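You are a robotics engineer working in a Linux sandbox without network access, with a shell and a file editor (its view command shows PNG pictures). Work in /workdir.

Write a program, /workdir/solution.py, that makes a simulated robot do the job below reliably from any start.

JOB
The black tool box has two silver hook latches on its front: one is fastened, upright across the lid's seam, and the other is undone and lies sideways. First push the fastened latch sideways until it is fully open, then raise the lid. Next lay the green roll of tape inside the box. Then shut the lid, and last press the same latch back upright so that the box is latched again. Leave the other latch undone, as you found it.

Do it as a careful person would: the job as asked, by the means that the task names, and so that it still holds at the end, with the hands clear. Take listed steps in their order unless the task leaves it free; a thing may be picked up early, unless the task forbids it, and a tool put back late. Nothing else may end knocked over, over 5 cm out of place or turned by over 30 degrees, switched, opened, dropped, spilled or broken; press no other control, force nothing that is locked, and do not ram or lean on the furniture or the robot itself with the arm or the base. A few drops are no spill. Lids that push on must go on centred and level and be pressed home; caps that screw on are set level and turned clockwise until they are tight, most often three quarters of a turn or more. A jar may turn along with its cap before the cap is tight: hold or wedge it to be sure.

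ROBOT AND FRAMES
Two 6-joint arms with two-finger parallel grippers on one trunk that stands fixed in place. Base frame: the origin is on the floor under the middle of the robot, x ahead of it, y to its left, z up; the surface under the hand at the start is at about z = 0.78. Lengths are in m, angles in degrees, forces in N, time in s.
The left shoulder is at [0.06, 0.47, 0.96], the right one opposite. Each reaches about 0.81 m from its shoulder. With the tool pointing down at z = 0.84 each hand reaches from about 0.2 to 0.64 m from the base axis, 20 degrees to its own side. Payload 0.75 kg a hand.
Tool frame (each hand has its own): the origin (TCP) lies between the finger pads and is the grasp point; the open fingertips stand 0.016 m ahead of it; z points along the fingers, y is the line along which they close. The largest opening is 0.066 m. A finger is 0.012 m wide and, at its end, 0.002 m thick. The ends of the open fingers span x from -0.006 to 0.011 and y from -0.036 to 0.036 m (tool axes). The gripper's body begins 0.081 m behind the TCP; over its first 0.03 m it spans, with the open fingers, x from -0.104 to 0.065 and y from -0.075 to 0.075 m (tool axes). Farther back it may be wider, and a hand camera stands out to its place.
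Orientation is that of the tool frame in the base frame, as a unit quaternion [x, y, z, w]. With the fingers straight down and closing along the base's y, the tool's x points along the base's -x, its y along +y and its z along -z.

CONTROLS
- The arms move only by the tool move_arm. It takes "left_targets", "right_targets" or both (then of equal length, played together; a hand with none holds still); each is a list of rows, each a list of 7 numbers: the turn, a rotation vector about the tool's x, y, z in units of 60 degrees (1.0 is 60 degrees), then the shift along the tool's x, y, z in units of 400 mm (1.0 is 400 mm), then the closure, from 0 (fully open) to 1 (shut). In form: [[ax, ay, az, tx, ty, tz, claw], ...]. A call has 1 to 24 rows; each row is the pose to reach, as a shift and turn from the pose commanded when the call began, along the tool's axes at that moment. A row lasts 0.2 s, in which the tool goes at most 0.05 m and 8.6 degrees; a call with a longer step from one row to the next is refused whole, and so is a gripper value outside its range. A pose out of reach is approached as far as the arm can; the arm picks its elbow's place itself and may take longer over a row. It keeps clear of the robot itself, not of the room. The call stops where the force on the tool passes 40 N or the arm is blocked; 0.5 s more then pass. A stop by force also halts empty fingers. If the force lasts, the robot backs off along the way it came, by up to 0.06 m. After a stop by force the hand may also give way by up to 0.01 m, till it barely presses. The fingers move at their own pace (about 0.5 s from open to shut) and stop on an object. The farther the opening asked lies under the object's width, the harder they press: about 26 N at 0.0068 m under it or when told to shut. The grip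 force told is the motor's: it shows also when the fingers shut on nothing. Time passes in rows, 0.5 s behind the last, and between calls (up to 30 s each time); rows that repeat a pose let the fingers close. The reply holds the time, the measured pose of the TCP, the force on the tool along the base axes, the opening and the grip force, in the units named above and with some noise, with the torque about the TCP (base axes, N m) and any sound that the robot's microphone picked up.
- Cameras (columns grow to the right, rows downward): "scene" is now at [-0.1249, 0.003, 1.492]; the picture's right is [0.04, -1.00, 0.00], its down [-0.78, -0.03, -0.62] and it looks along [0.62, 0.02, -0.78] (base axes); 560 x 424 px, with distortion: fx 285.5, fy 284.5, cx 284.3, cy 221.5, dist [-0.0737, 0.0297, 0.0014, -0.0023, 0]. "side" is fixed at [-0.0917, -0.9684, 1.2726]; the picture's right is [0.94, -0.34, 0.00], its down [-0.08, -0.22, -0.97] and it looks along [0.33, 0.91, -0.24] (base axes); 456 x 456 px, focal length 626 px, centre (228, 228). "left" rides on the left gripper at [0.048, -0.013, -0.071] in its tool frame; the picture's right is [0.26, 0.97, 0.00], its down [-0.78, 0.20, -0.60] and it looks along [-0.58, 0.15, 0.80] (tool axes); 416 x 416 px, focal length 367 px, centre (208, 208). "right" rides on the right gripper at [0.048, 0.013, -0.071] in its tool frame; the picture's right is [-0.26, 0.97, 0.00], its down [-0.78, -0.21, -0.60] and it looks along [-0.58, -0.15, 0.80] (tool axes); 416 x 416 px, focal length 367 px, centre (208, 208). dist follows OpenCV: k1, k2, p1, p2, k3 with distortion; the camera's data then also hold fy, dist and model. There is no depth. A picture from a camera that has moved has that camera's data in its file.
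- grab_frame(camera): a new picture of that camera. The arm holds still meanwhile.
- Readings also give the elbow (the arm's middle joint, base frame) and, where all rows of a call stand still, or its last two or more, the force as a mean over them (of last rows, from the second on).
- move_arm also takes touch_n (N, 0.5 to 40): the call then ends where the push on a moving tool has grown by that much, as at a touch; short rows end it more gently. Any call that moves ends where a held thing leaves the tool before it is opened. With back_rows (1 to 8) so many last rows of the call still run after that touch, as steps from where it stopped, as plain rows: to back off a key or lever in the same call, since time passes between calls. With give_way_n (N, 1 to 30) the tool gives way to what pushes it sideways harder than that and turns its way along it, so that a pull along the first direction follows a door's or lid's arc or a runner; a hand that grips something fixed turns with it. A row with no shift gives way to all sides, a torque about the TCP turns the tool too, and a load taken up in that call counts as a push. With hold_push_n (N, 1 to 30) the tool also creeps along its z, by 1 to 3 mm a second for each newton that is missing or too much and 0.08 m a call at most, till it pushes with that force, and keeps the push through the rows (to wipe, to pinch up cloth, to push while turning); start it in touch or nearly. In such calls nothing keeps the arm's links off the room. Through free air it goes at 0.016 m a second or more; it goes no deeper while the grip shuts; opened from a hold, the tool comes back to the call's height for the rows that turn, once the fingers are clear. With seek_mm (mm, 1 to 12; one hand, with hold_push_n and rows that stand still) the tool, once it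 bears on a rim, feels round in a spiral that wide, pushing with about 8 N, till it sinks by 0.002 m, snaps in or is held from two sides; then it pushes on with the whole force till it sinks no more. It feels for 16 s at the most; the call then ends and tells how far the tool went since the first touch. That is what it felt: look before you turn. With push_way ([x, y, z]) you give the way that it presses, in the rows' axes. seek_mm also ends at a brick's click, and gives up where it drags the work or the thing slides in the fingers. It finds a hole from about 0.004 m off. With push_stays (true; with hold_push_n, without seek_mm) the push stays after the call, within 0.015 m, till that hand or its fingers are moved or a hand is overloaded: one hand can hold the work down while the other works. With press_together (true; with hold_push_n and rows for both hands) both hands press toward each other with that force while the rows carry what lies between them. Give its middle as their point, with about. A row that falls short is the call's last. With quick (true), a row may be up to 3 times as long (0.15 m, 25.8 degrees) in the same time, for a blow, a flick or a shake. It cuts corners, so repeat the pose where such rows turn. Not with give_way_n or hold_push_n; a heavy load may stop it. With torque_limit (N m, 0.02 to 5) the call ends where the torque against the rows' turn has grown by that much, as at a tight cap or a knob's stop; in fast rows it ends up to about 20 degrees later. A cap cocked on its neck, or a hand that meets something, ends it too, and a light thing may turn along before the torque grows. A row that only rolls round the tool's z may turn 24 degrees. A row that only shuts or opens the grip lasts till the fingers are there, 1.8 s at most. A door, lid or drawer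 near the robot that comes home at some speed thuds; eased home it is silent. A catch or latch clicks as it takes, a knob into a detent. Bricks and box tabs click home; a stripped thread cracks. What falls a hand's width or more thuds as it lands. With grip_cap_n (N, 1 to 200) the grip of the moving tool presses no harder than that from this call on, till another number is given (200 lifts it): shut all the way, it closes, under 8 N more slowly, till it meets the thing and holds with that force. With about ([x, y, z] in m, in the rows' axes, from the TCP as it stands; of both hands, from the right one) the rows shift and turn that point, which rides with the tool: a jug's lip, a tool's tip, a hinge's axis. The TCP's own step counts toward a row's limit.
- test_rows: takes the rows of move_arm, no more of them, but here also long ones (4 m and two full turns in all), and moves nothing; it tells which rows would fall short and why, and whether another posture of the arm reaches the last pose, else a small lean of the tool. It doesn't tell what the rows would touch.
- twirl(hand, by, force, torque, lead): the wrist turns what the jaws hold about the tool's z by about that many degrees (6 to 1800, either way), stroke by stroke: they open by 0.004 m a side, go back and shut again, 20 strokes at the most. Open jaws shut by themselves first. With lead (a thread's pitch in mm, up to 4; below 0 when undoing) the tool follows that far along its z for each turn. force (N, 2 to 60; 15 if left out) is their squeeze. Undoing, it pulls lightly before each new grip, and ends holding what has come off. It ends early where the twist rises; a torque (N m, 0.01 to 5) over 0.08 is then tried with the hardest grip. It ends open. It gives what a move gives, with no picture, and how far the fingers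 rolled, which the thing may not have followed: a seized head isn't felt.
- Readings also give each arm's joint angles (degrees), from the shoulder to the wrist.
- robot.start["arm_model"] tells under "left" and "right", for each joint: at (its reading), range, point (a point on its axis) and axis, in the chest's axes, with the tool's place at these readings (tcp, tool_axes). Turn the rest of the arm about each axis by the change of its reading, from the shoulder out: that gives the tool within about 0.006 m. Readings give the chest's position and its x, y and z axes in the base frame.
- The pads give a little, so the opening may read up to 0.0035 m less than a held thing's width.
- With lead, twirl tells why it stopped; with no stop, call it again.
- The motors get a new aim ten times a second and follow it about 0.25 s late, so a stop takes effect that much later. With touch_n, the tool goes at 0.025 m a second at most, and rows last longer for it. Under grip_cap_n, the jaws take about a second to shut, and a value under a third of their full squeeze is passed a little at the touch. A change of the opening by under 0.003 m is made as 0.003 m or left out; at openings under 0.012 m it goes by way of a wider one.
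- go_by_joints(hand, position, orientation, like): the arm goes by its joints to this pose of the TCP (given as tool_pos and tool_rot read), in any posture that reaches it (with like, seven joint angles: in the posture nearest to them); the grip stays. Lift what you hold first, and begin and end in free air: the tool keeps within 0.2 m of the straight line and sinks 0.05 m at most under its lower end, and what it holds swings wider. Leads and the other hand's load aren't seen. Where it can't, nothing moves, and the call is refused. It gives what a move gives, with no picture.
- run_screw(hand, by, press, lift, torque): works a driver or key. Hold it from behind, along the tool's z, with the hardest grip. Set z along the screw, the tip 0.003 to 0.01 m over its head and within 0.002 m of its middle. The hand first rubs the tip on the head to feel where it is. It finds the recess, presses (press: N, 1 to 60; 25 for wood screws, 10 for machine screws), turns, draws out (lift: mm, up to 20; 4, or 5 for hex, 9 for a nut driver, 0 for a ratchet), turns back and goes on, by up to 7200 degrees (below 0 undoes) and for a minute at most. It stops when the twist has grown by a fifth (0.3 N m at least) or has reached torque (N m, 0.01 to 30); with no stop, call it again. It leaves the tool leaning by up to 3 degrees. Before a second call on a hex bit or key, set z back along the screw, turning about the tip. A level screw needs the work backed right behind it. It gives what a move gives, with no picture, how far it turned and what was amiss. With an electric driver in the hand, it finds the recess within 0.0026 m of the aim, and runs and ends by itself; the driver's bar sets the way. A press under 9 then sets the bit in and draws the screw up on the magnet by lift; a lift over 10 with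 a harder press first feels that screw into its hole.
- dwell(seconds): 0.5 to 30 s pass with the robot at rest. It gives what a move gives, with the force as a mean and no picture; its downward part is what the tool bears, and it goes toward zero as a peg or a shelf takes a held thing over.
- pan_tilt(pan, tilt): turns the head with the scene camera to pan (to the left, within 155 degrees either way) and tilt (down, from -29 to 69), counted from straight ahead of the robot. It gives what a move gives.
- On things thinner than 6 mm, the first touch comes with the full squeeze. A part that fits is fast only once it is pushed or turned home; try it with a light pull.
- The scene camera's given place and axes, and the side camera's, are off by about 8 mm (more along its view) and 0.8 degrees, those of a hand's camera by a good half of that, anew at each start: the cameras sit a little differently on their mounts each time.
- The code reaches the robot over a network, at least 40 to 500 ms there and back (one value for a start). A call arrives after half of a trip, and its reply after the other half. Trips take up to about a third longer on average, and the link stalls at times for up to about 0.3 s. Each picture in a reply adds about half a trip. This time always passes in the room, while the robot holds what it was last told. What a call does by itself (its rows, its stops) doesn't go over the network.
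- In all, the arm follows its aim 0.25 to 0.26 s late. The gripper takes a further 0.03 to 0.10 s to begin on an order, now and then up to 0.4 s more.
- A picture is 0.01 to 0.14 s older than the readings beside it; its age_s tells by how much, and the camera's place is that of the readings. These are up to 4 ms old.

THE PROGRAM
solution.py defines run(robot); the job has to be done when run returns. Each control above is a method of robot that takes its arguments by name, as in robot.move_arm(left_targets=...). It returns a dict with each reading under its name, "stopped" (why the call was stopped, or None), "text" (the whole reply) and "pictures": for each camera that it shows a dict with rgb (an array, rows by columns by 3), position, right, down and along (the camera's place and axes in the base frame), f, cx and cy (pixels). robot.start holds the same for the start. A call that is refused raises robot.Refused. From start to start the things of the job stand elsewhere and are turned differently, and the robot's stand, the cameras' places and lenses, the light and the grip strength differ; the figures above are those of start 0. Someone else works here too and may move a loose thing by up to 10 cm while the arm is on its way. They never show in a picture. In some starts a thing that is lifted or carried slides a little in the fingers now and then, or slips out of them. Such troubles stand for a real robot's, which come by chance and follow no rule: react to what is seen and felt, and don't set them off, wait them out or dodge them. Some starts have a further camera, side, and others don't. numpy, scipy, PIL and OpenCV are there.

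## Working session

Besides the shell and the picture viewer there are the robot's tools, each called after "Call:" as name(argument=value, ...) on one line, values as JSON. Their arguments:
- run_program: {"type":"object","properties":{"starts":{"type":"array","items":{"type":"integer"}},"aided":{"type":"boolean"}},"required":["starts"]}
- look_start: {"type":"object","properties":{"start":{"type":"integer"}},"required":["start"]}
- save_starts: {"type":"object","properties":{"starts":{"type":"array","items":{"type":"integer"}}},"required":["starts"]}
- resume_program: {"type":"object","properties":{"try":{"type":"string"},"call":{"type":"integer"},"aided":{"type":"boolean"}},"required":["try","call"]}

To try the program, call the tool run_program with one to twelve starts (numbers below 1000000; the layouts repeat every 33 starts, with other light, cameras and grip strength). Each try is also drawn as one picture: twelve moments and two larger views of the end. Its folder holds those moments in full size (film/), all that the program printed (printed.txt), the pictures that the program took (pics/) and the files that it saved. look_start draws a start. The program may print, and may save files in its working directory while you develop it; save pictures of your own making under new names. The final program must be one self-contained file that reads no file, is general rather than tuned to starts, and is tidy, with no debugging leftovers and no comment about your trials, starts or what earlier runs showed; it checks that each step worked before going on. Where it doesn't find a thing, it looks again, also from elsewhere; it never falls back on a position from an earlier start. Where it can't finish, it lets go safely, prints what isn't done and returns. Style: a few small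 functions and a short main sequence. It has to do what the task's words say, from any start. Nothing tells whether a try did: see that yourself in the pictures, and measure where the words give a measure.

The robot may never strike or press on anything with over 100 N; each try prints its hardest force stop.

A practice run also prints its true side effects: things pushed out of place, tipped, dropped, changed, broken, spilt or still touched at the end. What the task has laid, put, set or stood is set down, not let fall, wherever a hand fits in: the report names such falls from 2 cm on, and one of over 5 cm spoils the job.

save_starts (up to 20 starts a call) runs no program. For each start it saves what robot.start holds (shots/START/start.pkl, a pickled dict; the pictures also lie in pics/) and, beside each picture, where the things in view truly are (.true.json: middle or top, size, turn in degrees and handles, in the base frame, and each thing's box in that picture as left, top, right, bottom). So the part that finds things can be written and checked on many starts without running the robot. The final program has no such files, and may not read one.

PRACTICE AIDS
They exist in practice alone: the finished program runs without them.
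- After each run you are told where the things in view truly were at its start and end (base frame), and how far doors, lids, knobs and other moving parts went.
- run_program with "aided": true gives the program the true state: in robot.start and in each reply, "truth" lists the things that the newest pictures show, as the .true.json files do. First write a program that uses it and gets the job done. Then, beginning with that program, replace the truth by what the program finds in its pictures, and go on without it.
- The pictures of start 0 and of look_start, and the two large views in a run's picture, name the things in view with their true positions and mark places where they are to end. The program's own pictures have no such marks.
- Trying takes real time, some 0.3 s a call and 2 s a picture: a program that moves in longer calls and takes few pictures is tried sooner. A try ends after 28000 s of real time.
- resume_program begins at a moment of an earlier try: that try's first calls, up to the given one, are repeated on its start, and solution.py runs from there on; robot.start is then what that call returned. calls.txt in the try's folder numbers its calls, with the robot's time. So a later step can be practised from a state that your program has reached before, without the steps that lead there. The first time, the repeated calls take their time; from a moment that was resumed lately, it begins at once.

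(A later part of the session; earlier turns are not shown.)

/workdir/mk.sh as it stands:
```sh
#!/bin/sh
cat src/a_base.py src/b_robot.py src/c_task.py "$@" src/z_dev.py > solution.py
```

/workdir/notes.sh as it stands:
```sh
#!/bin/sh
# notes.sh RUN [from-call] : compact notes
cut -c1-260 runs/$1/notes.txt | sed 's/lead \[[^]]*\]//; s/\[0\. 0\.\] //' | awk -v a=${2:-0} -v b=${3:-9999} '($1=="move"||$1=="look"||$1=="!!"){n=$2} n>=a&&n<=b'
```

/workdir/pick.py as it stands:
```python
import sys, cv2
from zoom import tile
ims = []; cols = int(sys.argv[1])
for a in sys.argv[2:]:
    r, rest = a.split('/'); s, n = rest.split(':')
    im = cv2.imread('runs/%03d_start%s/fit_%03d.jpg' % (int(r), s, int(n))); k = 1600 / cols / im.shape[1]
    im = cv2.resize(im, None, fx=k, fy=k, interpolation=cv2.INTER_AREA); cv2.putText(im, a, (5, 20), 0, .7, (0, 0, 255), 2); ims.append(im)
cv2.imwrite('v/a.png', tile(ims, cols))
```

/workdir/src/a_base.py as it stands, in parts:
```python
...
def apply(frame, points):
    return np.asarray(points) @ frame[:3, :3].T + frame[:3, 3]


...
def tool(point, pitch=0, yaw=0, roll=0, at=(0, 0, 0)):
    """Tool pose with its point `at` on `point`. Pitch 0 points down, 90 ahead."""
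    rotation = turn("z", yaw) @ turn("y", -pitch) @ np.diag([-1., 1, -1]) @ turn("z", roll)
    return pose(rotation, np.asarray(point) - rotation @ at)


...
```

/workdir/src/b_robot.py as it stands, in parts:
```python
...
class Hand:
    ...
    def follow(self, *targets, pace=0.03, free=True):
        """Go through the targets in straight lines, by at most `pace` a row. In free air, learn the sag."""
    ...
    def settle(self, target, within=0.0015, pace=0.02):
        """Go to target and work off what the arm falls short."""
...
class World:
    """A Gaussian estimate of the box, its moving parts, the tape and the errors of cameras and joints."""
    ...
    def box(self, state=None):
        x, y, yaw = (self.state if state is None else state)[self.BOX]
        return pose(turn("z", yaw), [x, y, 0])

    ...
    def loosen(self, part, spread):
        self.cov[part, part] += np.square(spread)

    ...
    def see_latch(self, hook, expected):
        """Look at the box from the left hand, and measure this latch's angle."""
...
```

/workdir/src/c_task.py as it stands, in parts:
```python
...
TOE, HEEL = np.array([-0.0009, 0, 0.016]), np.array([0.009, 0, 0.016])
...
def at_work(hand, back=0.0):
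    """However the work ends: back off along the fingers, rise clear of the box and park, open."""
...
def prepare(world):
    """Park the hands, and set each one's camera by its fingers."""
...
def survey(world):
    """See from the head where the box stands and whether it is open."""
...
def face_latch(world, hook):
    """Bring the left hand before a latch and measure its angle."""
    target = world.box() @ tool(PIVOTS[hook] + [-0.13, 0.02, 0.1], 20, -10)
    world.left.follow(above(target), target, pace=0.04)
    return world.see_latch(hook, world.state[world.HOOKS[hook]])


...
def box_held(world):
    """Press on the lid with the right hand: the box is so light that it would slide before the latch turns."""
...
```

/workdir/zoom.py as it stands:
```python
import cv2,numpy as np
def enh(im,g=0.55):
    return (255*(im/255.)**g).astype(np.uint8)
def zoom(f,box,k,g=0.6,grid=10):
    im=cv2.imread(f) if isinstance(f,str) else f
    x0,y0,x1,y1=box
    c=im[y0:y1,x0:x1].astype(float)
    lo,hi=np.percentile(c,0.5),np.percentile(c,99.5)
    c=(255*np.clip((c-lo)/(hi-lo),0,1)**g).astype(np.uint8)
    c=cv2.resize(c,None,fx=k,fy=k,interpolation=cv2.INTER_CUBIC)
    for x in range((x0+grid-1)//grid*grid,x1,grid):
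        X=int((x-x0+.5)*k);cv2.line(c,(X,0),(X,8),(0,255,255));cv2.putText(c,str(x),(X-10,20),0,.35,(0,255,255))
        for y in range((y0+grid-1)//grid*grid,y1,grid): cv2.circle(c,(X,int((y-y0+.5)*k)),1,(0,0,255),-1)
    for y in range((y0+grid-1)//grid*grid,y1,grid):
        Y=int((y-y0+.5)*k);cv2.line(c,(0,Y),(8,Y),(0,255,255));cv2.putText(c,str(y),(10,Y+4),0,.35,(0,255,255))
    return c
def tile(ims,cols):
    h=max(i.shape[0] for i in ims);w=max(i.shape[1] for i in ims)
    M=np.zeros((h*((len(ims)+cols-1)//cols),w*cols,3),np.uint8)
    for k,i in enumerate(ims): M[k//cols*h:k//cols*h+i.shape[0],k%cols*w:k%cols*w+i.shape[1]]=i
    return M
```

```bash
cd /workdir && cat > latchstat.sh <<'EOF'
#!/bin/sh
for r in runs/$1_*; do echo -n "${r#runs/$1_} "; grep -E "^     latch|CHECKPOINT [36]|latch.*REJECTED" $r/notes.txt | awk '$1=="latch"{printf "%s(%s) ", $2, $3} $1=="look"{printf "REJ%s ", $2} $1=="CHECKPOINT"&&$2==3{printf "\n      | "}'; echo; done
EOF
chmod +x latchstat.sh; ./latchstat.sh 021; ./notes.sh 021_start23 20 42 | cut -c1-170 | sed 's/ t \[.*//'; python3 pick.py 3 21/23:35 21/23:37 21/30:30 21/30:32 21/106:35 21/106:33
```

```text
start100 0.0(0.0) 0.0(0.0) 0.3(0.0) 0.2(0.0) 28.7(28.3) 53.2(52.5) 77.1(76.3) 90.0(90.0) 90.0(90.0) 
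      | 90.0(90.0) 90.0(90.0) 90.0(90.0) 66.2(66.4) 34.2(33.9) 5.1(5.3) 0.4(-0.0) 0.4(0.0) 
start101 1.3(0.0) 0.3(0.0) 0.1(0.0) 0.5(0.0) 26.8(26.5) 51.6(51.3) 76.0(75.7) 90.0(90.0) 90.0(90.0) 
      | 90.0(90.0) 90.0(90.0) 90.0(90.0) 73.8(73.8) 39.9(40.0) 8.8(8.8) 0.0(-0.0) 0.4(0.0) 
start102 2.1(0.0) 1.0(0.0) 0.2(0.0) 0.0(0.0) 28.8(28.5) 54.6(54.3) 80.1(78.9) 90.0(90.0) 86.3(90.0) 90.0(90.0) 
      | 90.0(90.0) 90.0(90.0) 90.0(90.0) 70.6(70.4) 46.7(45.8) 15.8(15.2) 0.5(-0.0) 0.0(0.0) 
start103 0.4(0.0) 1.5(0.0) 0.3(0.0) 0.6(0.0) 27.7(28.2) 54.9(54.6) 80.1(79.2) 90.0(90.0) 90.0(90.0) 
      | 90.0(90.0) 90.0(90.0) 90.0(90.0) 74.9(74.9) 48.4(48.5) 13.0(12.9) 0.0(-0.0) 0.0(0.0) 
start104 0.8(0.0) 0.0(0.0) 0.0(0.0) 0.0(0.0) 29.6(28.7) 52.6(51.5) 76.7(75.1) 90.0(90.0) 89.1(90.0) 
      | 90.0(90.0) 90.0(90.0) 90.0(90.0) 64.6(64.4) 32.9(32.4) 2.9(2.9) 0.0(-0.0) 0.3(0.0) 
start105 0.4(0.0) 1.5(0.0) 0.7(0.0) 0.9(0.0) 27.2(27.5) 55.6(55.7) 80.6(80.5) 89.6(90.0) 90.0(90.0) 
      | 90.0(90.0) 90.0(90.0) 90.0(90.0) 76.8(76.9) 43.6(43.6) 9.4(9.2) 0.2(-0.0) 0.3(0.0) 
start106 0.8(0.0) 1.2(0.0) 0.9(0.0) 0.7(0.0) 28.5(27.7) 56.7(56.2) 82.6(79.5) 89.3(85.4) 90.0(88.1) 
      | 88.3(88.2) 88.8(88.2) 88.6(88.2) 68.8(68.9) 38.8(38.2) 8.9(8.8) 0.4(-0.0) 0.4(0.0) 
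start107 0.7(0.0) 0.2(0.0) 0.0(0.0) 0.2(0.0) 28.3(28.2) 55.0(54.3) 78.8(78.2) 90.0(90.0) 90.0(90.0) 
      | 90.0(90.0) 90.0(90.0) 90.0(90.0) 62.1(62.0) 32.6(32.3) 4.3(3.9) 0.3(-0.0) 0.2(0.0) 
start108 0.1(0.0) 0.2(0.0) 0.0(0.0) 0.0(0.0) 25.5(26.1) 52.2(53.0) 79.3(78.7) 90.0(90.0) 90.0(90.0) 
      | 90.0(90.0) 90.0(90.0) 90.0(90.0) 67.6(68.4) 38.8(39.4) 8.6(8.8) 0.3(-0.0) 0.4(0.0) 
start109 0.4(0.0) 0.3(0.0) 0.0(0.0) 0.5(0.0) 27.8(27.6) 56.2(56.6) 82.7(82.3) 90.0(89.9) 88.8(90.0) 
      | 90.0(90.0) 90.0(90.0) 90.0(90.0) 74.7(74.8) 44.0(43.8) 8.2(7.7) 0.4(-0.0) 0.5(0.0) 
start23 0.3(0.0) 0.2(0.0) 0.4(0.0) 0.4(0.0) 25.7(25.6) 52.4(50.7) 56.5(54.1) 56.8(54.3) REJ37 90.0(89.9) 
      | 90.0(90.0) 90.0(90.0) 90.0(89.9) 58.4(58.3) 28.6(28.7) 4.8(4.0) 0.6(-0.0) 0.4(0.0) 
start30 0.4(0.0) 0.5(0.0) 0.4(0.0) 0.3(0.0) 25.5(24.9) 52.3(52.7) REJ32 83.6(80.5) 81.8(80.5) 79.2(80.5) 90.0(90.0) 90.0(90.0) 
      | 89.2(90.0) 90.0(90.0) 90.0(90.0) 79.1(79.3) 46.2(45.5) 13.0(12.6) 0.9(-0.0) 0.5(0.0) 
move 20 push_latch left err [1.5 0.2 0.2] F [-2.3 16.6  1.1] w 66.0  T h 0.0 l -0.0 b [0.39, 0.1] -90.0
move 21 push_latch left err [ 0.1 -0.7  0.5] F [  0.7 -14.   -1.1] w 66.0  T h 0.0 l -0.0 b [0.39, 0.1] -90.0
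  look 22 push_latch left match 0.78  shift [-1.4  0.4 -1. ] [-1.2] [397.3 100.7   0.6] 13.8s T h 0.0 l -0.0 b [0.39, 0.1] -90.0
     latch 0.4 0.0
move 23 push_latch left err [-1.6  1.1 -0.7] F [-2.6 10.5  1.2] w 66.0  T h 0.0 l -0.0 b [0.39, 0.1] -90.0
move 24 push_latch left err [ 0.4  1.3 -1.2] F [-1.9 17.3 -0.5] w 66.0  T h 0.0 l -0.0 b [0.39, 0.1] -90.0
move 25 push_latch left err [-0.2 -0.6 -3.3] F [  1.7 -20.2  -1.1] w 66.0  T h 0.0 l -0.0 b [0.39, 0.1] -90.0
move 26 push_latch left err [ 0.3  1.7 -1.9] F [ 1.3 -7.8 -6.2] w 66.0  T h 0.0 l -0.0 b [0.39, 0.1] -90.0
  look 27 push_latch left match 0.77  shift [-0.9 -0.3  0.6] [-1.2] [399.1 100.1   0.2] 9.1s T h 0.0 l -0.0 b [0.39, 0.1] -90.0
     latch 0.4 0.0
move 28 push_latch left err [-0.5  1.5  6.5] F [-5.8 22.1  3.5] w 66.0  T h 25.5 l -0.0 b [0.39, 0.1] -90.0
  look 29 push_latch left match 0.85  shift [-1.8  0.7 -0.6] [-1.2] [399.3  99.2   0.5] 4.0s T h 25.6 l -0.0 b [0.39, 0.1] -90.0
     latch 25.7 25.6
move 30 push_latch left err [-1.5 -4.6 10.3] F [-5.8 19.4  5.9] w 66.0  T h 50.6 l -0.0 b [0.39, 0.1] -90.0
  look 31 push_latch left match 0.78  shift [-1.2 -0.2 -0.1] [-1.2] [399.4  99.5   0.6] 3.9s T h 50.7 l -0.0 b [0.39, 0.1] -90.0
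     latch 52.4 50.7
move 32 push_latch left err [-2.5 -9.  19.4] F [ -1.4 -12.2  13.2] w 65.0  T h 54.1 l -0.0 b [0.39, 0.1] -90.0
  look 33 push_latch left match 0.87  shift [-0.7 -0.1 -0.7] [-1.2] [399.6  99.5   0.6] 3.8s T h 54.1 l -0.0 b [0.39, 0.1] -90.0
     latch 56.5 54.1
move 34 push_latch left err [-3.4 -9.1 35.6] F [ -6.8 -12.7  16.6] w 66.0  T h 54.3 l -0.0 b [0.39, 0.1] -90.0
  look 35 push_latch left match 0.82  shift [-0.2  0.3 -0. ] [-1.2] [399.9  99.2   0.5] 3.7s T h 54.3 l -0.0 b [0.39, 0.1] -90.0
     latch 56.8 54.3
move 36 push_latch left err [-5.6 -9.1  9.9] F [  2.2 -35.3  -1.5] w 64.2  T h 89.4 l -0.0 b [0.392, 0.103] -91.0
  look 37 push_latch left match 0.00 REJECTED shift [0. 0. 0.] [-1.2] [399.9  99.2   0.5] 8.4s T h 89.6 l -0.0 b [0.392, 0.103] -91.0
move 38 at_work left err [ -3.3   1.4 -13.3] F [  2.2 -19.3  -6. ] w 66.0  T h 89.9 l -0.0 b [0.392, 0.104] -91.0
move 39 at_work left err [-0.9 -0.8  0.3] F [-1.6 21.7 -9.6] w 66.0  T h 89.9 l -0.0 b [0.392, 0.104] -91.0
move 40 at_work left err [-3.9  1.2  4.7] F [ 8.1 -5.7  4.3] w 66.0  T h 89.9 l -0.0 b [0.392, 0.104] -91.0
move 41 at_work right err [-1.   1.5  0.2] F [-0.6  1.3 21. ] w 0.0  T h 89.9 l -0.0 b [0.392, 0.104] -91.0
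move 42 at_work right err [  2.7  -4.8 -31.8] F [-3.  -0.8 -8.7] w 0.0  T h 89.9 l -0.0 b [0.392, 0.103] -91.0
```

View /workdir/v/a.png

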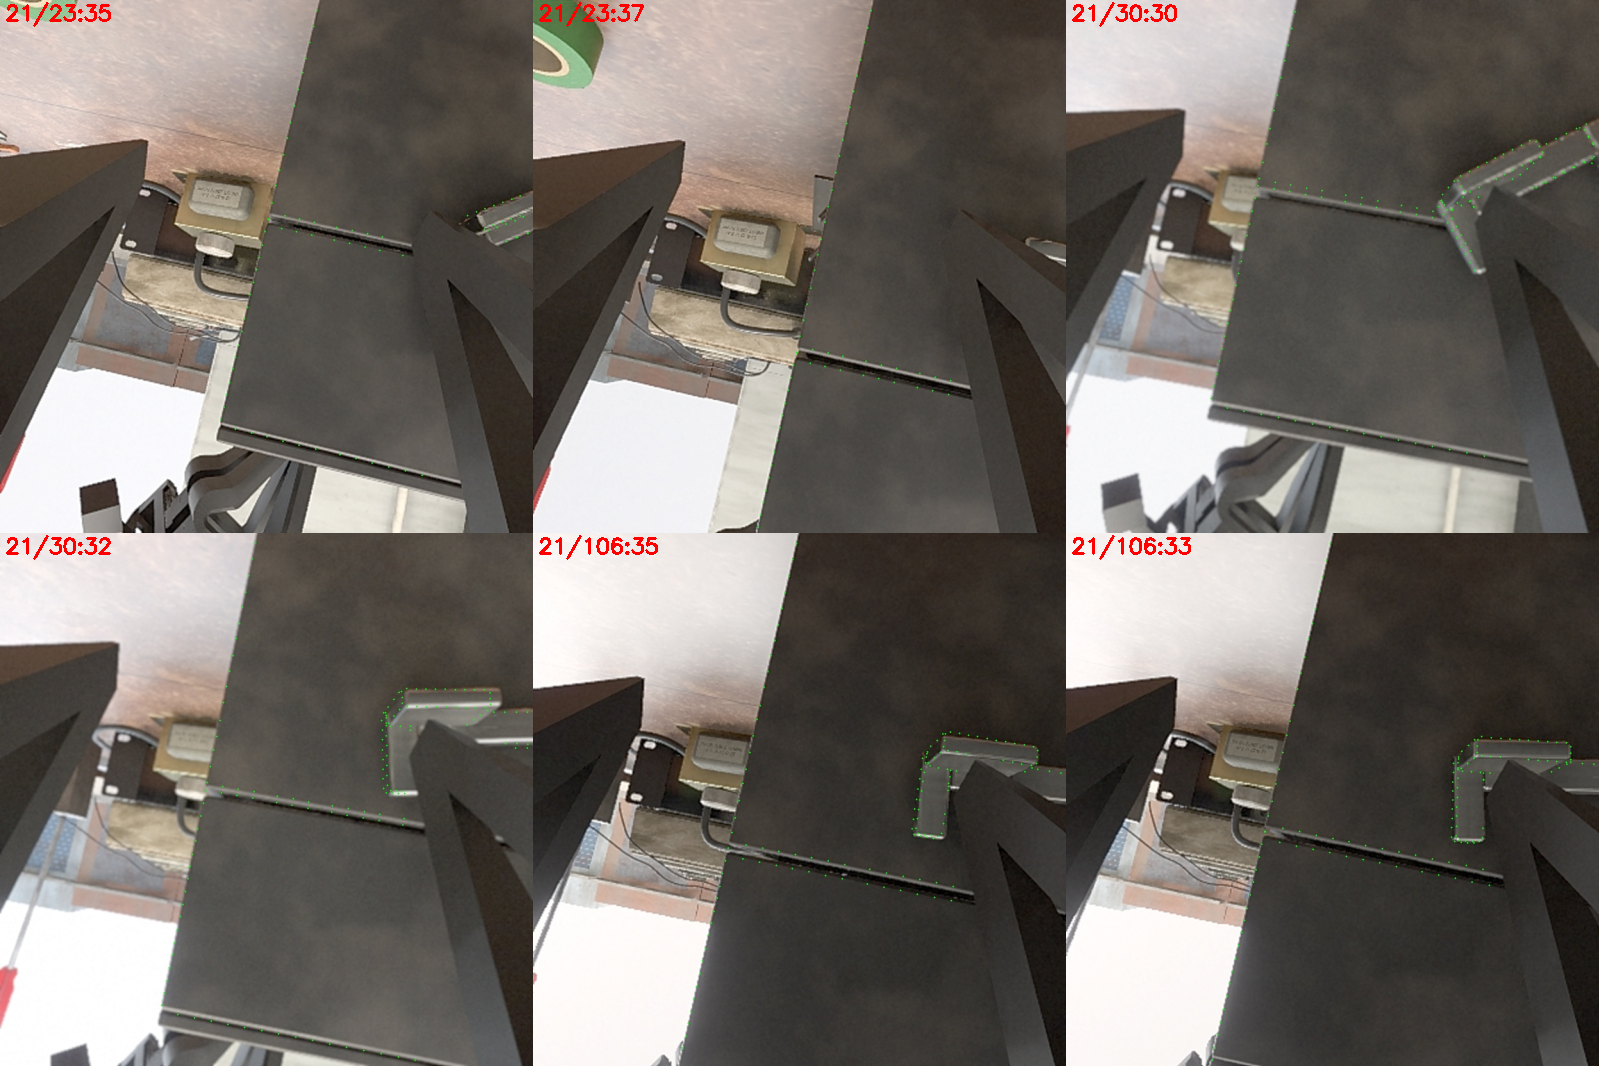

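```bash
cd /workdir && cat > /tmp/probe.py <<'EOF'


def run(robot):
    world = World(robot); prepare(world); survey(world); world.latch = 0
    with box_held(world), at_work(world.left, back=0.04) as left:
        face_latch(world, 0)
        def at(off): return world.box() @ tool([-0.104 - off, -0.078, 0.925], 45, -10, at=TOE + [0, 0.0335, 0])
        for off in (0.04, 0.02):
            left.settle(at(off)); world.see_latch(0, 0)
        out = []
        for off in (0.005, -0.005, -0.012, -0.018):
            left.follow(at(off), pace=0.004, free=False); world.loosen(world.BOX, [0.002, 0.003, 0.6])
            try: world.see_latch(0, 0)
            except Failed: out.append('rej')
            out.append('%.1f' % (-104 - 1000 * apply(inv(world.box()) @ left.frame, TOE + [0, 0.0335, 0])[0]))
        print('TIP OFF WALL', out, 'mount', (inv(left.nominal_mount) @ left.mount)[:3, 3] * 1000, 'f', robot.start['pictures']['left']['f'], robot.start['pictures']['right']['f'])
EOF
./mk.sh /tmp/probe.py
```

```text
(no output)
```

Call:
run_program(starts=[23,29,21,27,100], aided=true)

```text
start 23: the program ran to its end; ended at 81 s after 32 calls; force stops 0; side effects: none; picture: runs/022_start23/film.png
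truly, at the start (base frame, m): right tool box hook middle [0.279, -0.019, 0.905], turned to 0.0 degrees (shut 0.0, open 90.0); tool box lid middle [0.388, 0.1, 0.947], turned to -0.0 degrees (shut 0.0, open 105.0); insulating tape middle [0.363, -0.25, 0.789], turned 120.0 degrees; left tool box hook middle [0.279, 0.187, 0.875], turned to 90.0 degrees (shut 0.0, open 90.0); tool box middle [0.39, 0.1, 0.841], turned -90.0 degrees
truly, at the end (base frame, m): right tool box hook middle [0.28, -0.019, 0.905], turned to 0.0 degrees (shut 0.0, open 90.0); tool box lid middle [0.389, 0.1, 0.947], turned to -0.0 degrees (shut 0.0, open 105.0); insulating tape middle [0.363, -0.25, 0.789], turned 120.0 degrees; left tool box hook middle [0.281, 0.187, 0.875], turned to 90.0 degrees (shut 0.0, open 90.0); tool box middle [0.391, 0.1, 0.841], turned -90.0 degrees; tin of nuts middle [0.535, 0.35, 0.8], turned -90.0 degrees
truly, parts that move: right tool box hook turns from 0 (shut) to 90 (open) degrees: 0 at the start, 0 to 0 on the way, 0 at the end; tool box lid turns from 0 (shut) to 105 (open) degrees: -0 at the start, -0 to -0 on the way, -0 at the end; left tool box hook turns from 0 (shut) to 90 (open) degrees: 90 at the start, 90 to 90 on the way, 90 at the end; amplifier treble knob turns from -135 (shut) to 135 (open) degrees: -0 at the start, -0 to -0 on the way, -0 at the end; test bulb switch turns from -11 (shut) to 11 (open) degrees: -11 at the start, -11 to -11 on the way, -11 at the end; amplifier bass knob turns from -135 (shut) to 135 (open) degrees: -0 at the start, -0 to -0 on the way, -0 at the end; amplifier volume knob turns from -135 (shut) to 135 (open) degrees: -0 at the start, -0 to -0 on the way, -0 at the end
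TIP OFF WALL ['7.1', '7.4', '7.3', '6.8'] mount [ -3.5   1.9 -14.2] f 366.6 366.6
calls 32 time 80.8 low matches []

start 29: the program ran to its end; ended at 71 s after 37 calls; force stops 0; side effects: none; picture: runs/022_start29/film.png
truly, at the start (base frame, m): right tool box hook middle [0.228, -0.005, 0.905], turned to 0.0 degrees (shut 0.0, open 90.0); tool box lid middle [0.344, 0.106, 0.947], turned to -0.0 degrees (shut 0.0, open 105.0); insulating tape middle [0.499, -0.183, 0.789], turned 17.0 degrees; left tool box hook middle [0.241, 0.2, 0.875], turned to 90.0 degrees (shut 0.0, open 90.0); tool box middle [0.346, 0.106, 0.841], turned -94.0 degrees
truly, at the end (base frame, m): right tool box hook middle [0.231, -0.005, 0.905], turned to 0.0 degrees (shut 0.0, open 90.0); tool box lid middle [0.349, 0.105, 0.947], turned to -0.0 degrees (shut 0.0, open 105.0); insulating tape middle [0.499, -0.183, 0.789], turned 17.0 degrees; left tool box hook middle [0.247, 0.2, 0.875], turned to 90.0 degrees (shut 0.0, open 90.0); tool box middle [0.351, 0.105, 0.841], turned -94.0 degrees
truly, parts that move: right tool box hook turns from 0 (shut) to 90 (open) degrees: 0 at the start, 0 to 0 on the way, 0 at the end; tool box lid turns from 0 (shut) to 105 (open) degrees: -0 at the start, -0 to -0 on the way, -0 at the end; left tool box hook turns from 0 (shut) to 90 (open) degrees: 90 at the start, 90 to 90 on the way, 90 at the end
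TIP OFF WALL ['4.3', '3.2', '3.7', '2.9'] mount [  1.1   1.1 -14.1] f 366.6 366.6
calls 37 time 71.3 low matches []

start 21: the program ran to its end; ended at 74 s after 33 calls; force stops 0; side effects: none; picture: runs/022_start21/film.png
truly, at the start (base frame, m): right tool box hook middle [0.213, 0.041, 0.905], turned to 0.0 degrees (shut 0.0, open 90.0); tool box lid middle [0.325, 0.156, 0.947], turned to -0.0 degrees (shut 0.0, open 105.0); insulating tape middle [0.455, -0.256, 0.789], turned 57.0 degrees; left tool box hook middle [0.219, 0.247, 0.875], turned to 90.0 degrees (shut 0.0, open 90.0); tool box middle [0.327, 0.156, 0.841], turned -92.0 degrees; steel parts dish middle [0.57, 0.23, 0.801], turned -90.0 degrees; tin of nuts middle [0.535, 0.35, 0.8], turned -90.0 degrees; spare heating element middle [0.578, 0.059, 0.793], turned 60.0 degrees; stick of solder middle [0.59, 0.12, 0.782], turned -84.0 degrees
truly, at the end (base frame, m): right tool box hook middle [0.223, 0.04, 0.905], turned to 0.0 degrees (shut 0.0, open 90.0); tool box lid middle [0.341, 0.15, 0.947], turned to -0.0 degrees (shut 0.0, open 105.0); insulating tape middle [0.455, -0.256, 0.789], turned 57.0 degrees; left tool box hook middle [0.239, 0.245, 0.875], turned to 90.0 degrees (shut 0.0, open 90.0); tool box middle [0.342, 0.15, 0.841], turned -94.0 degrees
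truly, parts that move: right tool box hook turns from 0 (shut) to 90 (open) degrees: 0 at the start, 0 to 0 on the way, 0 at the end; tool box lid turns from 0 (shut) to 105 (open) degrees: -0 at the start, -0 to -0 on the way, -0 at the end; left tool box hook turns from 0 (shut) to 90 (open) degrees: 90 at the start, 90 to 90 on the way, 90 at the end; amplifier treble knob turns from -135 (shut) to 135 (open) degrees: -0 at the start, -0 to -0 on the way, -0 at the end; amplifier bass knob turns from -135 (shut) to 135 (open) degrees: -0 at the start, -0 to -0 on the way, -0 at the end; amplifier volume knob turns from -135 (shut) to 135 (open) degrees: -0 at the start, -0 to -0 on the way, -0 at the end
TIP OFF WALL ['8.4', '6.7', '5.1', '6.4'] mount [  1.3   4.3 -13.8] f 366.6 366.6
calls 33 time 73.9 low matches []

start 27: the program ran to its end; ended at 64 s after 32 calls; force stops 0; side effects: none; picture: runs/022_start27/film.png
truly, at the start (base frame, m): right tool box hook middle [0.245, 0.014, 0.905], turned to 0.0 degrees (shut 0.0, open 90.0); tool box lid middle [0.358, 0.129, 0.947], turned to -0.0 degrees (shut 0.0, open 105.0); insulating tape middle [0.254, -0.239, 0.789], turned -43.0 degrees; left tool box hook middle [0.252, 0.22, 0.875], turned to 90.0 degrees (shut 0.0, open 90.0); tool box middle [0.36, 0.129, 0.841], turned -92.0 degrees; spare heating element middle [0.578, 0.109, 0.793], turned 60.0 degrees; steel parts dish middle [0.57, 0.28, 0.801], turned -90.0 degrees; stick of solder middle [0.59, 0.17, 0.782], turned -84.0 degrees
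truly, at the end (base frame, m): right tool box hook middle [0.251, 0.014, 0.905], turned to 0.0 degrees (shut 0.0, open 90.0); tool box lid middle [0.365, 0.127, 0.947], turned to -0.0 degrees (shut 0.0, open 105.0); insulating tape middle [0.254, -0.239, 0.789], turned -43.0 degrees; left tool box hook middle [0.26, 0.22, 0.875], turned to 90.0 degrees (shut 0.0, open 90.0); tool box middle [0.367, 0.127, 0.841], turned -93.0 degrees; tin of nuts middle [0.535, 0.4, 0.8], turned -90.0 degrees
truly, parts that move: right tool box hook turns from 0 (shut) to 90 (open) degrees: 0 at the start, 0 to 0 on the way, 0 at the end; tool box lid turns from 0 (shut) to 105 (open) degrees: -0 at the start, -0 to -0 on the way, -0 at the end; left tool box hook turns from 0 (shut) to 90 (open) degrees: 90 at the start, 90 to 90 on the way, 90 at the end; amplifier treble knob turns from -135 (shut) to 135 (open) degrees: -0 at the start, -0 to -0 on the way, -0 at the end; amplifier bass knob turns from -135 (shut) to 135 (open) degrees: -0 at the start, -0 to -0 on the way, -0 at the end; amplifier volume knob turns from -135 (shut) to 135 (open) degrees: -0 at the start, -0 to -0 on the way, -0 at the end
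TIP OFF WALL ['4.0', '-0.2', '-0.1', '-0.6'] mount [3.8 2.7 8. ] f 366.6 366.6
calls 32 time 64.2 low matches []

start 100: the program ran to its end; ended at 53 s after 35 calls; force stops 0; side effects: none; picture: runs/022_start100/film.png
truly, at the start (base frame, m): right tool box hook middle [0.279, -0.018, 0.905], turned to 0.0 degrees (shut 0.0, open 90.0); tool box lid middle [0.388, 0.1, 0.947], turned to -0.0 degrees (shut 0.0, open 105.0); insulating tape middle [0.293, -0.311, 0.789], turned -17.0 degrees; left tool box hook middle [0.279, 0.188, 0.875], turned to 90.0 degrees (shut 0.0, open 90.0); tool box middle [0.39, 0.1, 0.841], turned -90.0 degrees
truly, at the end (base frame, m): right tool box hook middle [0.279, -0.019, 0.905], turned to 0.0 degrees (shut 0.0, open 90.0); tool box lid middle [0.388, 0.1, 0.947], turned to -0.0 degrees (shut 0.0, open 105.0); insulating tape middle [0.293, -0.311, 0.789], turned -17.0 degrees; left tool box hook middle [0.279, 0.187, 0.875], turned to 90.0 degrees (shut 0.0, open 90.0); tool box middle [0.39, 0.1, 0.841], turned -90.0 degrees
truly, parts that move: right tool box hook turns from 0 (shut) to 90 (open) degrees: 0 at the start, 0 to 0 on the way, 0 at the end; tool box lid turns from 0 (shut) to 105 (open) degrees: -0 at the start, -0 to -0 on the way, -0 at the end; left tool box hook turns from 0 (shut) to 90 (open) degrees: 90 at the start, 90 to 90 on the way, 90 at the end; amplifier treble knob turns from -135 (shut) to 135 (open) degrees: -0 at the start, -0 to -0 on the way, -0 at the end; amplifier bass knob turns from -135 (shut) to 135 (open) degrees: -0 at the start, -0 to -0 on the way, -0 at the end; amplifier volume knob turns from -135 (shut) to 135 (open) degrees: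 -0 at the start, -0 to -0 on the way, -0 at the end; test bulb switch turns from -11 (shut) to 11 (open) degrees: -11 at the start, -11 to -11 on the way, -11 at the end
TIP OFF WALL ['4.2', '0.7', '0.7', '1.4'] mount [-1.2 -3.3  1.8] f 366.6 366.6
calls 35 time 53.1 low matches []
```

```bash
cd /workdir; ls; cat mk.sh; wc -l src/*.py; cat src/a_base.py
```

```text
b1.pkl
b1.py
b2.py
b3.py
ba.py
boxm.py
contact.py
data.py
deck.py
e1.py
e2.py
e3.py
embed.py
f1.py
f2.py
f3.py
geo.py
kfit.py
kin.py
ksim.py
l1.py
latchstat.sh
lib0.py
lidnotes.sh
lidstat.py
lidtest.py
lidtest2.py
matches.py
mk.sh
mont.py
mounts.pkl
mounts.py
notes.sh
off.py
pick.py
pics
runs
sheet.py
shots
solution.py
src
src_old
start0
summ.py
t1.py
t2.py
t3.py
t_mask.py
t_scene.py
v
vis.py
x1.py
x2.py
x3.py
x4.py
zoom.py
#!/bin/sh
cat src/a_base.py src/b_robot.py src/c_task.py "$@" src/z_dev.py > solution.py
  303 src/a_base.py
  271 src/b_robot.py
  291 src/c_task.py
   98 src/z_dev.py
  963 total
"""Unlatch the tool box, open it, lay the tape inside, shut it and latch it again."""
import itertools
from contextlib import contextmanager, suppress

import cv2
import numpy as np
from numpy.linalg import inv, norm
from scipy.spatial.transform import Rotation


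# ---------------------------------------------------------------- geometry

def turn(axis, degrees):
    return Rotation.from_euler(axis, degrees, degrees=True).as_matrix()


def spin(vector):
    return Rotation.from_rotvec(vector).as_matrix()


def rotvec(matrix):
    return Rotation.from_matrix(matrix).as_rotvec()


def pose(rotation=np.eye(3), position=(0, 0, 0)):
    frame = np.eye(4)
    frame[:3, :3], frame[:3, 3] = rotation, position
    return frame


def apply(frame, points):
    return np.asarray(points) @ frame[:3, :3].T + frame[:3, 3]


def nudge(frame, twist):
    """The frame shifted by twist[:3] and turned about its origin by twist[3:]."""
    return pose(spin(twist[3:]) @ frame[:3, :3], frame[:3, 3] + twist[:3])


def gap(target, frame):
    """The twist that nudges frame onto target."""
    return np.r_[target[:3, 3] - frame[:3, 3], rotvec(target[:3, :3] @ frame[:3, :3].T)]


def tool(point, pitch=0, yaw=0, roll=0, at=(0, 0, 0)):
    """Tool pose with its point `at` on `point`. Pitch 0 points down, 90 ahead."""
    rotation = turn("z", yaw) @ turn("y", -pitch) @ np.diag([-1., 1, -1]) @ turn("z", roll)
    return pose(rotation, np.asarray(point) - rotation @ at)


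def raised(frame, height):
    return nudge(frame, np.r_[0, 0, height, 0, 0, 0])


def drawn_back(frame, distance):
    return frame @ pose(position=[0, 0, -distance])


def cuboids(*millimetres):
    return np.array(millimetres, float).reshape(-1, 3, 2) / 1000


# Shapes in the box's frame: origin on the floor under its middle, x to its back, y to the left.
TABLE, BOX_FLOOR, LID_OPEN, LATCH_OPEN = 0.78, 0.784, 105, 90
HINGE = np.array([0.106, 0, 0.904])
PIVOTS = np.array([[-0.108, -0.112, 0.881], [-0.108, 0.112, 0.881]])
BODY = cuboids((-104, 104, -200, 200, 780, 903))
LID = cuboids((-104, 104, -200, 200, 904, 959.5), (-120, -104, -35, 35, 909, 916),
              (-9, 9, -75, 75, 976, 983), (-7, 7, -74, -62, 960, 976), (-7, 7, 62, 74, 960, 976))
HOOK = cuboids((-2, 2, -12, 6, -6, 6), (-2, 2, -12, -4, 6, 40), (-2, 2, -12, 8, 40, 46),
               (-16, -2, -12, -8, 27, 46))
TAPE_RADIUS, TAPE_CORE, TAPE_HEIGHT = 0.031, 0.0203, 0.019
# The robot's own deck (base frame), and the corners of a finger and of its root (tool frame).
DECK = cuboids((-400, 165, -700, 700, 700, 830))
FINGER = np.array([[-15.2, 3.1, -25.6], [-0.9, -0.7, 16], [9, -0.7, 16], [9, 1.6, 16], [15.3, 14.8, -15.2]]) / 1000
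KNUCKLE = np.array([[15, 0, -27], [15, 33, -25], [15, 47, -37], [-16, 0, -26], [-26, 0, -63], [-26, 47, -63],
                    [15, 15, -15]]) / 1000


def lid_frame(degrees):
    rotation = turn("y", degrees)
    return pose(rotation, HINGE - rotation @ HINGE)


def hook_frame(hook, degrees):
    return pose(turn("x", degrees), PIVOTS[hook])


def fingers(points, width):
    """Points of a finger, placed on both fingers at this opening."""
    one = points + [0, 0.52 * width, 0]
    return one, one * [1, -1, 1]


def pieces_along(corners, count):
    """Short pieces (start, end) spread along each side of a polyline."""
    share = (np.arange(count)[:, None, None] + [[1], [1.1]]) / (count + 1)
    return np.concatenate([a + share * (b - a) for a, b in corners])


def circle_pieces(radius, height, count):
    angles = np.linspace(0, 2 * np.pi, count, endpoint=False)[:, None] + [0, 0.01]
    return np.stack([radius * np.cos(angles), radius * np.sin(angles), height + 0 * angles], -1)


# ---------------------------------------------------------------- pictures

class View:
    """One picture with its camera, and the edges in it."""
    BINS = 12

    def __init__(self, picture):
        self.rgb = picture["rgb"]
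        self.height, self.width = self.rgb.shape[:2]
        axes = np.array([picture["right"], picture["down"], picture["along"]]).T
        self.frame = pose(spin(rotvec(axes)), picture["position"])
        self.focal = np.array([picture["f"], picture.get("fy", picture["f"])])
        self.centre = np.array([picture["cx"], picture["cy"]]) - 0.5
        self.dist = np.array(picture.get("dist", [0] * 5), float)
        self.log = np.log(cv2.GaussianBlur(self.rgb.astype(np.float32), (0, 0), 0.8) + 10)
        self.hidden = np.zeros((self.height, self.width), np.uint8)

    def pixels(self, points):
        """Project points given in the camera's frame."""
        x, y = np.moveaxis(points[..., :2] / np.maximum(points[..., 2:], 1e-3), -1, 0)
        k1, k2, p1, p2, _ = self.dist
        r = np.minimum(x * x + y * y, 4)
        k = 1 + k1 * r + k2 * r * r
        return np.stack([x * k + 2 * p1 * x * y + p2 * (r + 2 * x * x),
                         y * k + 2 * p2 * x * y + p1 * (r + 2 * y * y)], -1) * self.focal + self.centre

    def cells(self, pixels):
        u, v = np.moveaxis(np.rint(pixels).astype(int), -1, 0)
        return v.clip(0, self.height - 1), u.clip(0, self.width - 1)

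    def shows(self, pixels):
        v, u = self.cells(pixels)
        inside = (u > 3) & (v > 3) & (u < self.width - 4) & (v < self.height - 4)
        return inside & (self.hidden[v, u] == 0)

    def hide(self, points):
        """Leave out the part of the picture that these points (camera frame) span."""
        hull = cv2.convexHull(np.rint(self.pixels(points)).astype(np.int32))
        cv2.fillPoly(self.hidden, [hull], 1)
        cv2.polylines(self.hidden, [hull], True, 1, 11)

    def line_distances(self):
        """For each direction, every pixel's distance to a straight edge that runs that way."""
        canvas = np.full((self.BINS, self.height, self.width), 255, np.uint8)
        for plane in (self.log.mean(2), self.log[..., 0]):
            grey = np.clip((plane - np.log(14)) * 86, 0, 255).astype(np.uint8)
            lines = cv2.createLineSegmentDetector().detect(grey)[0]
            for x0, y0, x1, y1 in [] if lines is None else lines.reshape(-1, 4).tolist():
                if np.hypot(x1 - x0, y1 - y0) > 7:
                    low = int(np.floor(np.arctan2(y1 - y0, x1 - x0) / np.pi * self.BINS))
                    for k in (low, low + 1):
                        cv2.line(canvas[k % self.BINS], (round(x0), round(y0)), (round(x1), round(y1)), 0)
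        return np.array([cv2.distanceTransform(c, cv2.DIST_L2, 3) for c in canvas])

    def edge_offsets(self, pieces, reach):
        """For each piece: its normal, how far off the nearest clear edge lies, and its clarity."""
        along = pieces[:, 1] - pieces[:, 0]
        along /= norm(along, axis=1)[:, None] + 1e-9
        normal = np.c_[-along[:, 1], along[:, 0]]
        steps = np.arange(-reach - 1, reach + 1.1, 0.5)
        grid = (pieces[:, 0, None, None] + normal[:, None, None] * steps[:, None, None]
                + along[:, None, None] * np.arange(-3, 4)[:, None]).astype(np.float32)
        profile = cv2.remap(self.log, grid.reshape(len(grid), -1, 2), None, cv2.INTER_LINEAR,
                            borderMode=cv2.BORDER_REPLICATE).reshape(len(grid), -1, 7, 3).mean(2)
        slope = norm(profile[:, 2:] - profile[:, :-2], axis=2) / np.sqrt(3)
        low, mid, high, steps = slope[:, :-2], slope[:, 1:-1], slope[:, 2:], steps[2:-2]
        peak = (mid >= low) & (mid > high)
        best = np.arange(len(grid)), np.argmax(peak * np.sqrt(mid) * np.exp(-(steps / reach) ** 2 / 2), 1)
        shift = peak * (high - low) / np.maximum(2 * mid - low - high, 1e-6) / 4
        return normal, steps[best[1]] + shift[best], (peak * np.clip(mid / 0.02 - 0.6, 0, 1))[best]

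    def support(self, pieces):
        """The share of these pieces that lie on an edge of the picture."""
        pieces = pieces[self.shows(pieces[:, 0])]
        if len(pieces) < 12:
            return 0.0
        _, offset, clarity = self.edge_offsets(pieces, 2)
        return float(np.mean(clarity * (np.abs(offset) < 1.5)))

    def greenness(self, pixels):
        red, green, blue = np.moveaxis(self.log[self.cells(pixels)], -1, 0)
        return np.clip((green - np.maximum(red, blue)) / 0.1 - 0.2, 0, 1)

    def green_ring(self, camera, level, step=0.002):
        """Where on this level a green ring of the tape's size lies, if there is one."""
        grid = np.stack(np.meshgrid(np.arange(0.15, 0.7, step), np.arange(-0.48, 0.48, step), level), -1)[:, :, 0]
        seen = apply(inv(camera), grid)
        pixels = self.pixels(seen)
        shown, greenness = self.shows(pixels) & (seen[..., 2] > 0.03), self.greenness(pixels)
        radius = np.hypot(*np.mgrid[-25:26, -25:26]) * step

        def share(inner, outer, unseen):
            kernel = ((radius >= inner) & (radius < outer)).astype(float)
            return cv2.filter2D(np.where(shown, greenness, unseen), -1, kernel / kernel.sum())
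        score = share(0.021, 0.029, 0.3) - share(0, 0.013, 0.2) - share(0.035, 0.048, 0.1)
        return grid.reshape(-1, 3)[score.argmax(), :2] if score.max() > 0.35 else None


def edges_of(cuboid):
    for axis, i, j in itertools.product(range(3), (0, 1), (0, 1)):
        start = cuboid[range(3), np.roll([0, i, j], axis)]
        yield start, np.where(np.arange(3) == axis, cuboid[:, 1], start)


def in_shadow(points, eye, cuboid):
    """Which points does the cuboid hide from the eye?"""
    rays = eye - points
    rays[np.abs(rays) < 1e-9] = 1e-9
    share = ((cuboid + [2e-4, -2e-4]).T[:, None] - points) / rays
    return share.min(0).max(1).clip(0) < share.max(0).min(1).clip(None, 1)


def visible_pieces(view, frame, shape, obstacles, margin):
    """Short pieces of a shape's edges that the camera sees. Frames lead into the camera's."""
    found = [np.zeros((0, 2, 3))]
    for start, end in (edge for cuboid in shape for edge in edges_of(cuboid)):
        points = np.linspace(start, end, 200)
        seen = apply(frame, points)
        pixels = view.pixels(seen)
        keep = (seen[:, 2] > 0.03) & (pixels > -margin).all(1)
        keep &= (pixels < np.add([view.width, view.height], margin)).all(1)
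        run = np.r_[0, np.cumsum(norm(np.diff(pixels[keep], axis=0), axis=1))]
        length = norm(end - start)
        if run[-1] >= 5:
            count = max(1, round(run[-1] / np.clip(view.focal[0] / 30 * (length / 0.1) ** 0.3, 4, 14)))
            points = points[keep][np.searchsorted(run, (np.arange(count) + 0.5) / count * run[-1])]
            found.append(np.stack([points, points + (end - start) / length / 1000], 1))
    pieces = np.concatenate(found)
    for other, solids in obstacles:
        for cuboid in solids:
            points = apply(inv(other) @ frame, pieces[:, 0])
            pieces = pieces[~in_shadow(points, inv(other)[:3, 3], cuboid)]
    return pieces


# A model is a function (state, margin) -> projection, and a projection a function
# state -> pixels of the edge pieces that were visible when it was made.

def linearise(project, state, free):
    pixels = project(state)
    slopes = np.zeros((len(pixels), 2, len(state)))
    for k in free:
        slopes[..., k] = (project(state + 1e-5 * (np.arange(len(state)) == k)) - pixels)[:, 0] / 1e-5
    return pixels, slopes


def search(view, model, mean, cov, free, rng, count=2500):
    """The likely state whose edges lie best on the picture's lines, by narrowing random trials."""
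    distances = view.line_distances()
    root = np.zeros((len(mean), len(free)))
    root[free] = np.linalg.cholesky(cov[np.ix_(free, free)])
    trials, best = 1.15 * rng.standard_normal((2 * count, len(free))), np.zeros(len(free))
    for margin in (60, 60, 60, 15, 15, 15, 15, 15, 15):
        state = mean + root @ best
        pieces, slopes = linearise(model(state, margin), state, free)
        if len(pieces) < 10:
            break
        du, dv = (pieces[:, 1] - pieces[:, 0]).T
        bins = np.rint(np.arctan2(dv, du) / np.pi * view.BINS).astype(int) % view.BINS
        moves = (trials - best) @ (slopes @ root).reshape(-1, len(free)).T
        pixels = (pieces[:, 0] + moves.reshape(len(trials), -1, 2)).astype(np.float32)
        scale = np.clip(np.median(norm(pixels.std(0), axis=1)) / 3, 2, 14)
        hits = 1 / (1 + (distances[(bins, *view.cells(pixels))] / scale) ** 2)
        score = np.where(view.shows(pixels), hits, 0.4).mean(1) - 0.002 * (trials ** 2).sum(1)
        elite = trials[np.argsort(-score)[:60]]
        best = elite[:5].mean(0)
        jitter = rng.multivariate_normal(0 * best, np.atleast_2d(np.cov(elite.T)), count)
        trials = np.r_[elite, rng.choice(elite, count) + jitter * rng.uniform(0.1, 0.8, (count, 1))]
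    return mean + root @ best


def refine(view, model, state, mean, cov, free, noise):
    """Pull the model onto the nearest edges. Gives the state and its covariance."""
    for reach in (6, 4, 3, 2.5, 2, 2):
        pieces, slopes = linearise(model(state, 0), state, free)
        keep = view.shows(pieces[:, 0])
        if keep.sum() < 25:
            return mean, cov
        normal, offset, clarity = view.edge_offsets(pieces[keep], reach)
        rows, step = np.einsum("mi,mik->mk", normal, slopes[keep]), 0 * state
        for _ in range(4):
            weight = clarity / (1 + ((offset - rows @ step) / reach * 2) ** 2) / noise ** 2
            sharper = inv(inv(cov) + rows.T @ (rows * weight[:, None]))
            step = sharper @ (rows.T @ (weight * offset) + inv(cov) @ (mean - state))
        state = state + step
    return state, (sharper + sharper.T) / 2


def fit(view, model, priors, free, enough, proof=None, noise=3.0):
    """The best (match, state, cov) of a few searches from each prior; one that is good enough ends them."""
    rng, results = np.random.default_rng(0), []
    for mean, cov in (priors * 3)[:max(3, len(priors))]:
        state, cov = refine(view, model, search(view, model, mean, cov, free, rng), mean, cov, free, noise)
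        match = view.support(model(state, 0)(state))
        results.append((min(match, proof(state)) if proof else match, state, cov))
        if results[-1][0] >= enough:
            break
    return max(results, key=lambda result: result[0])
```

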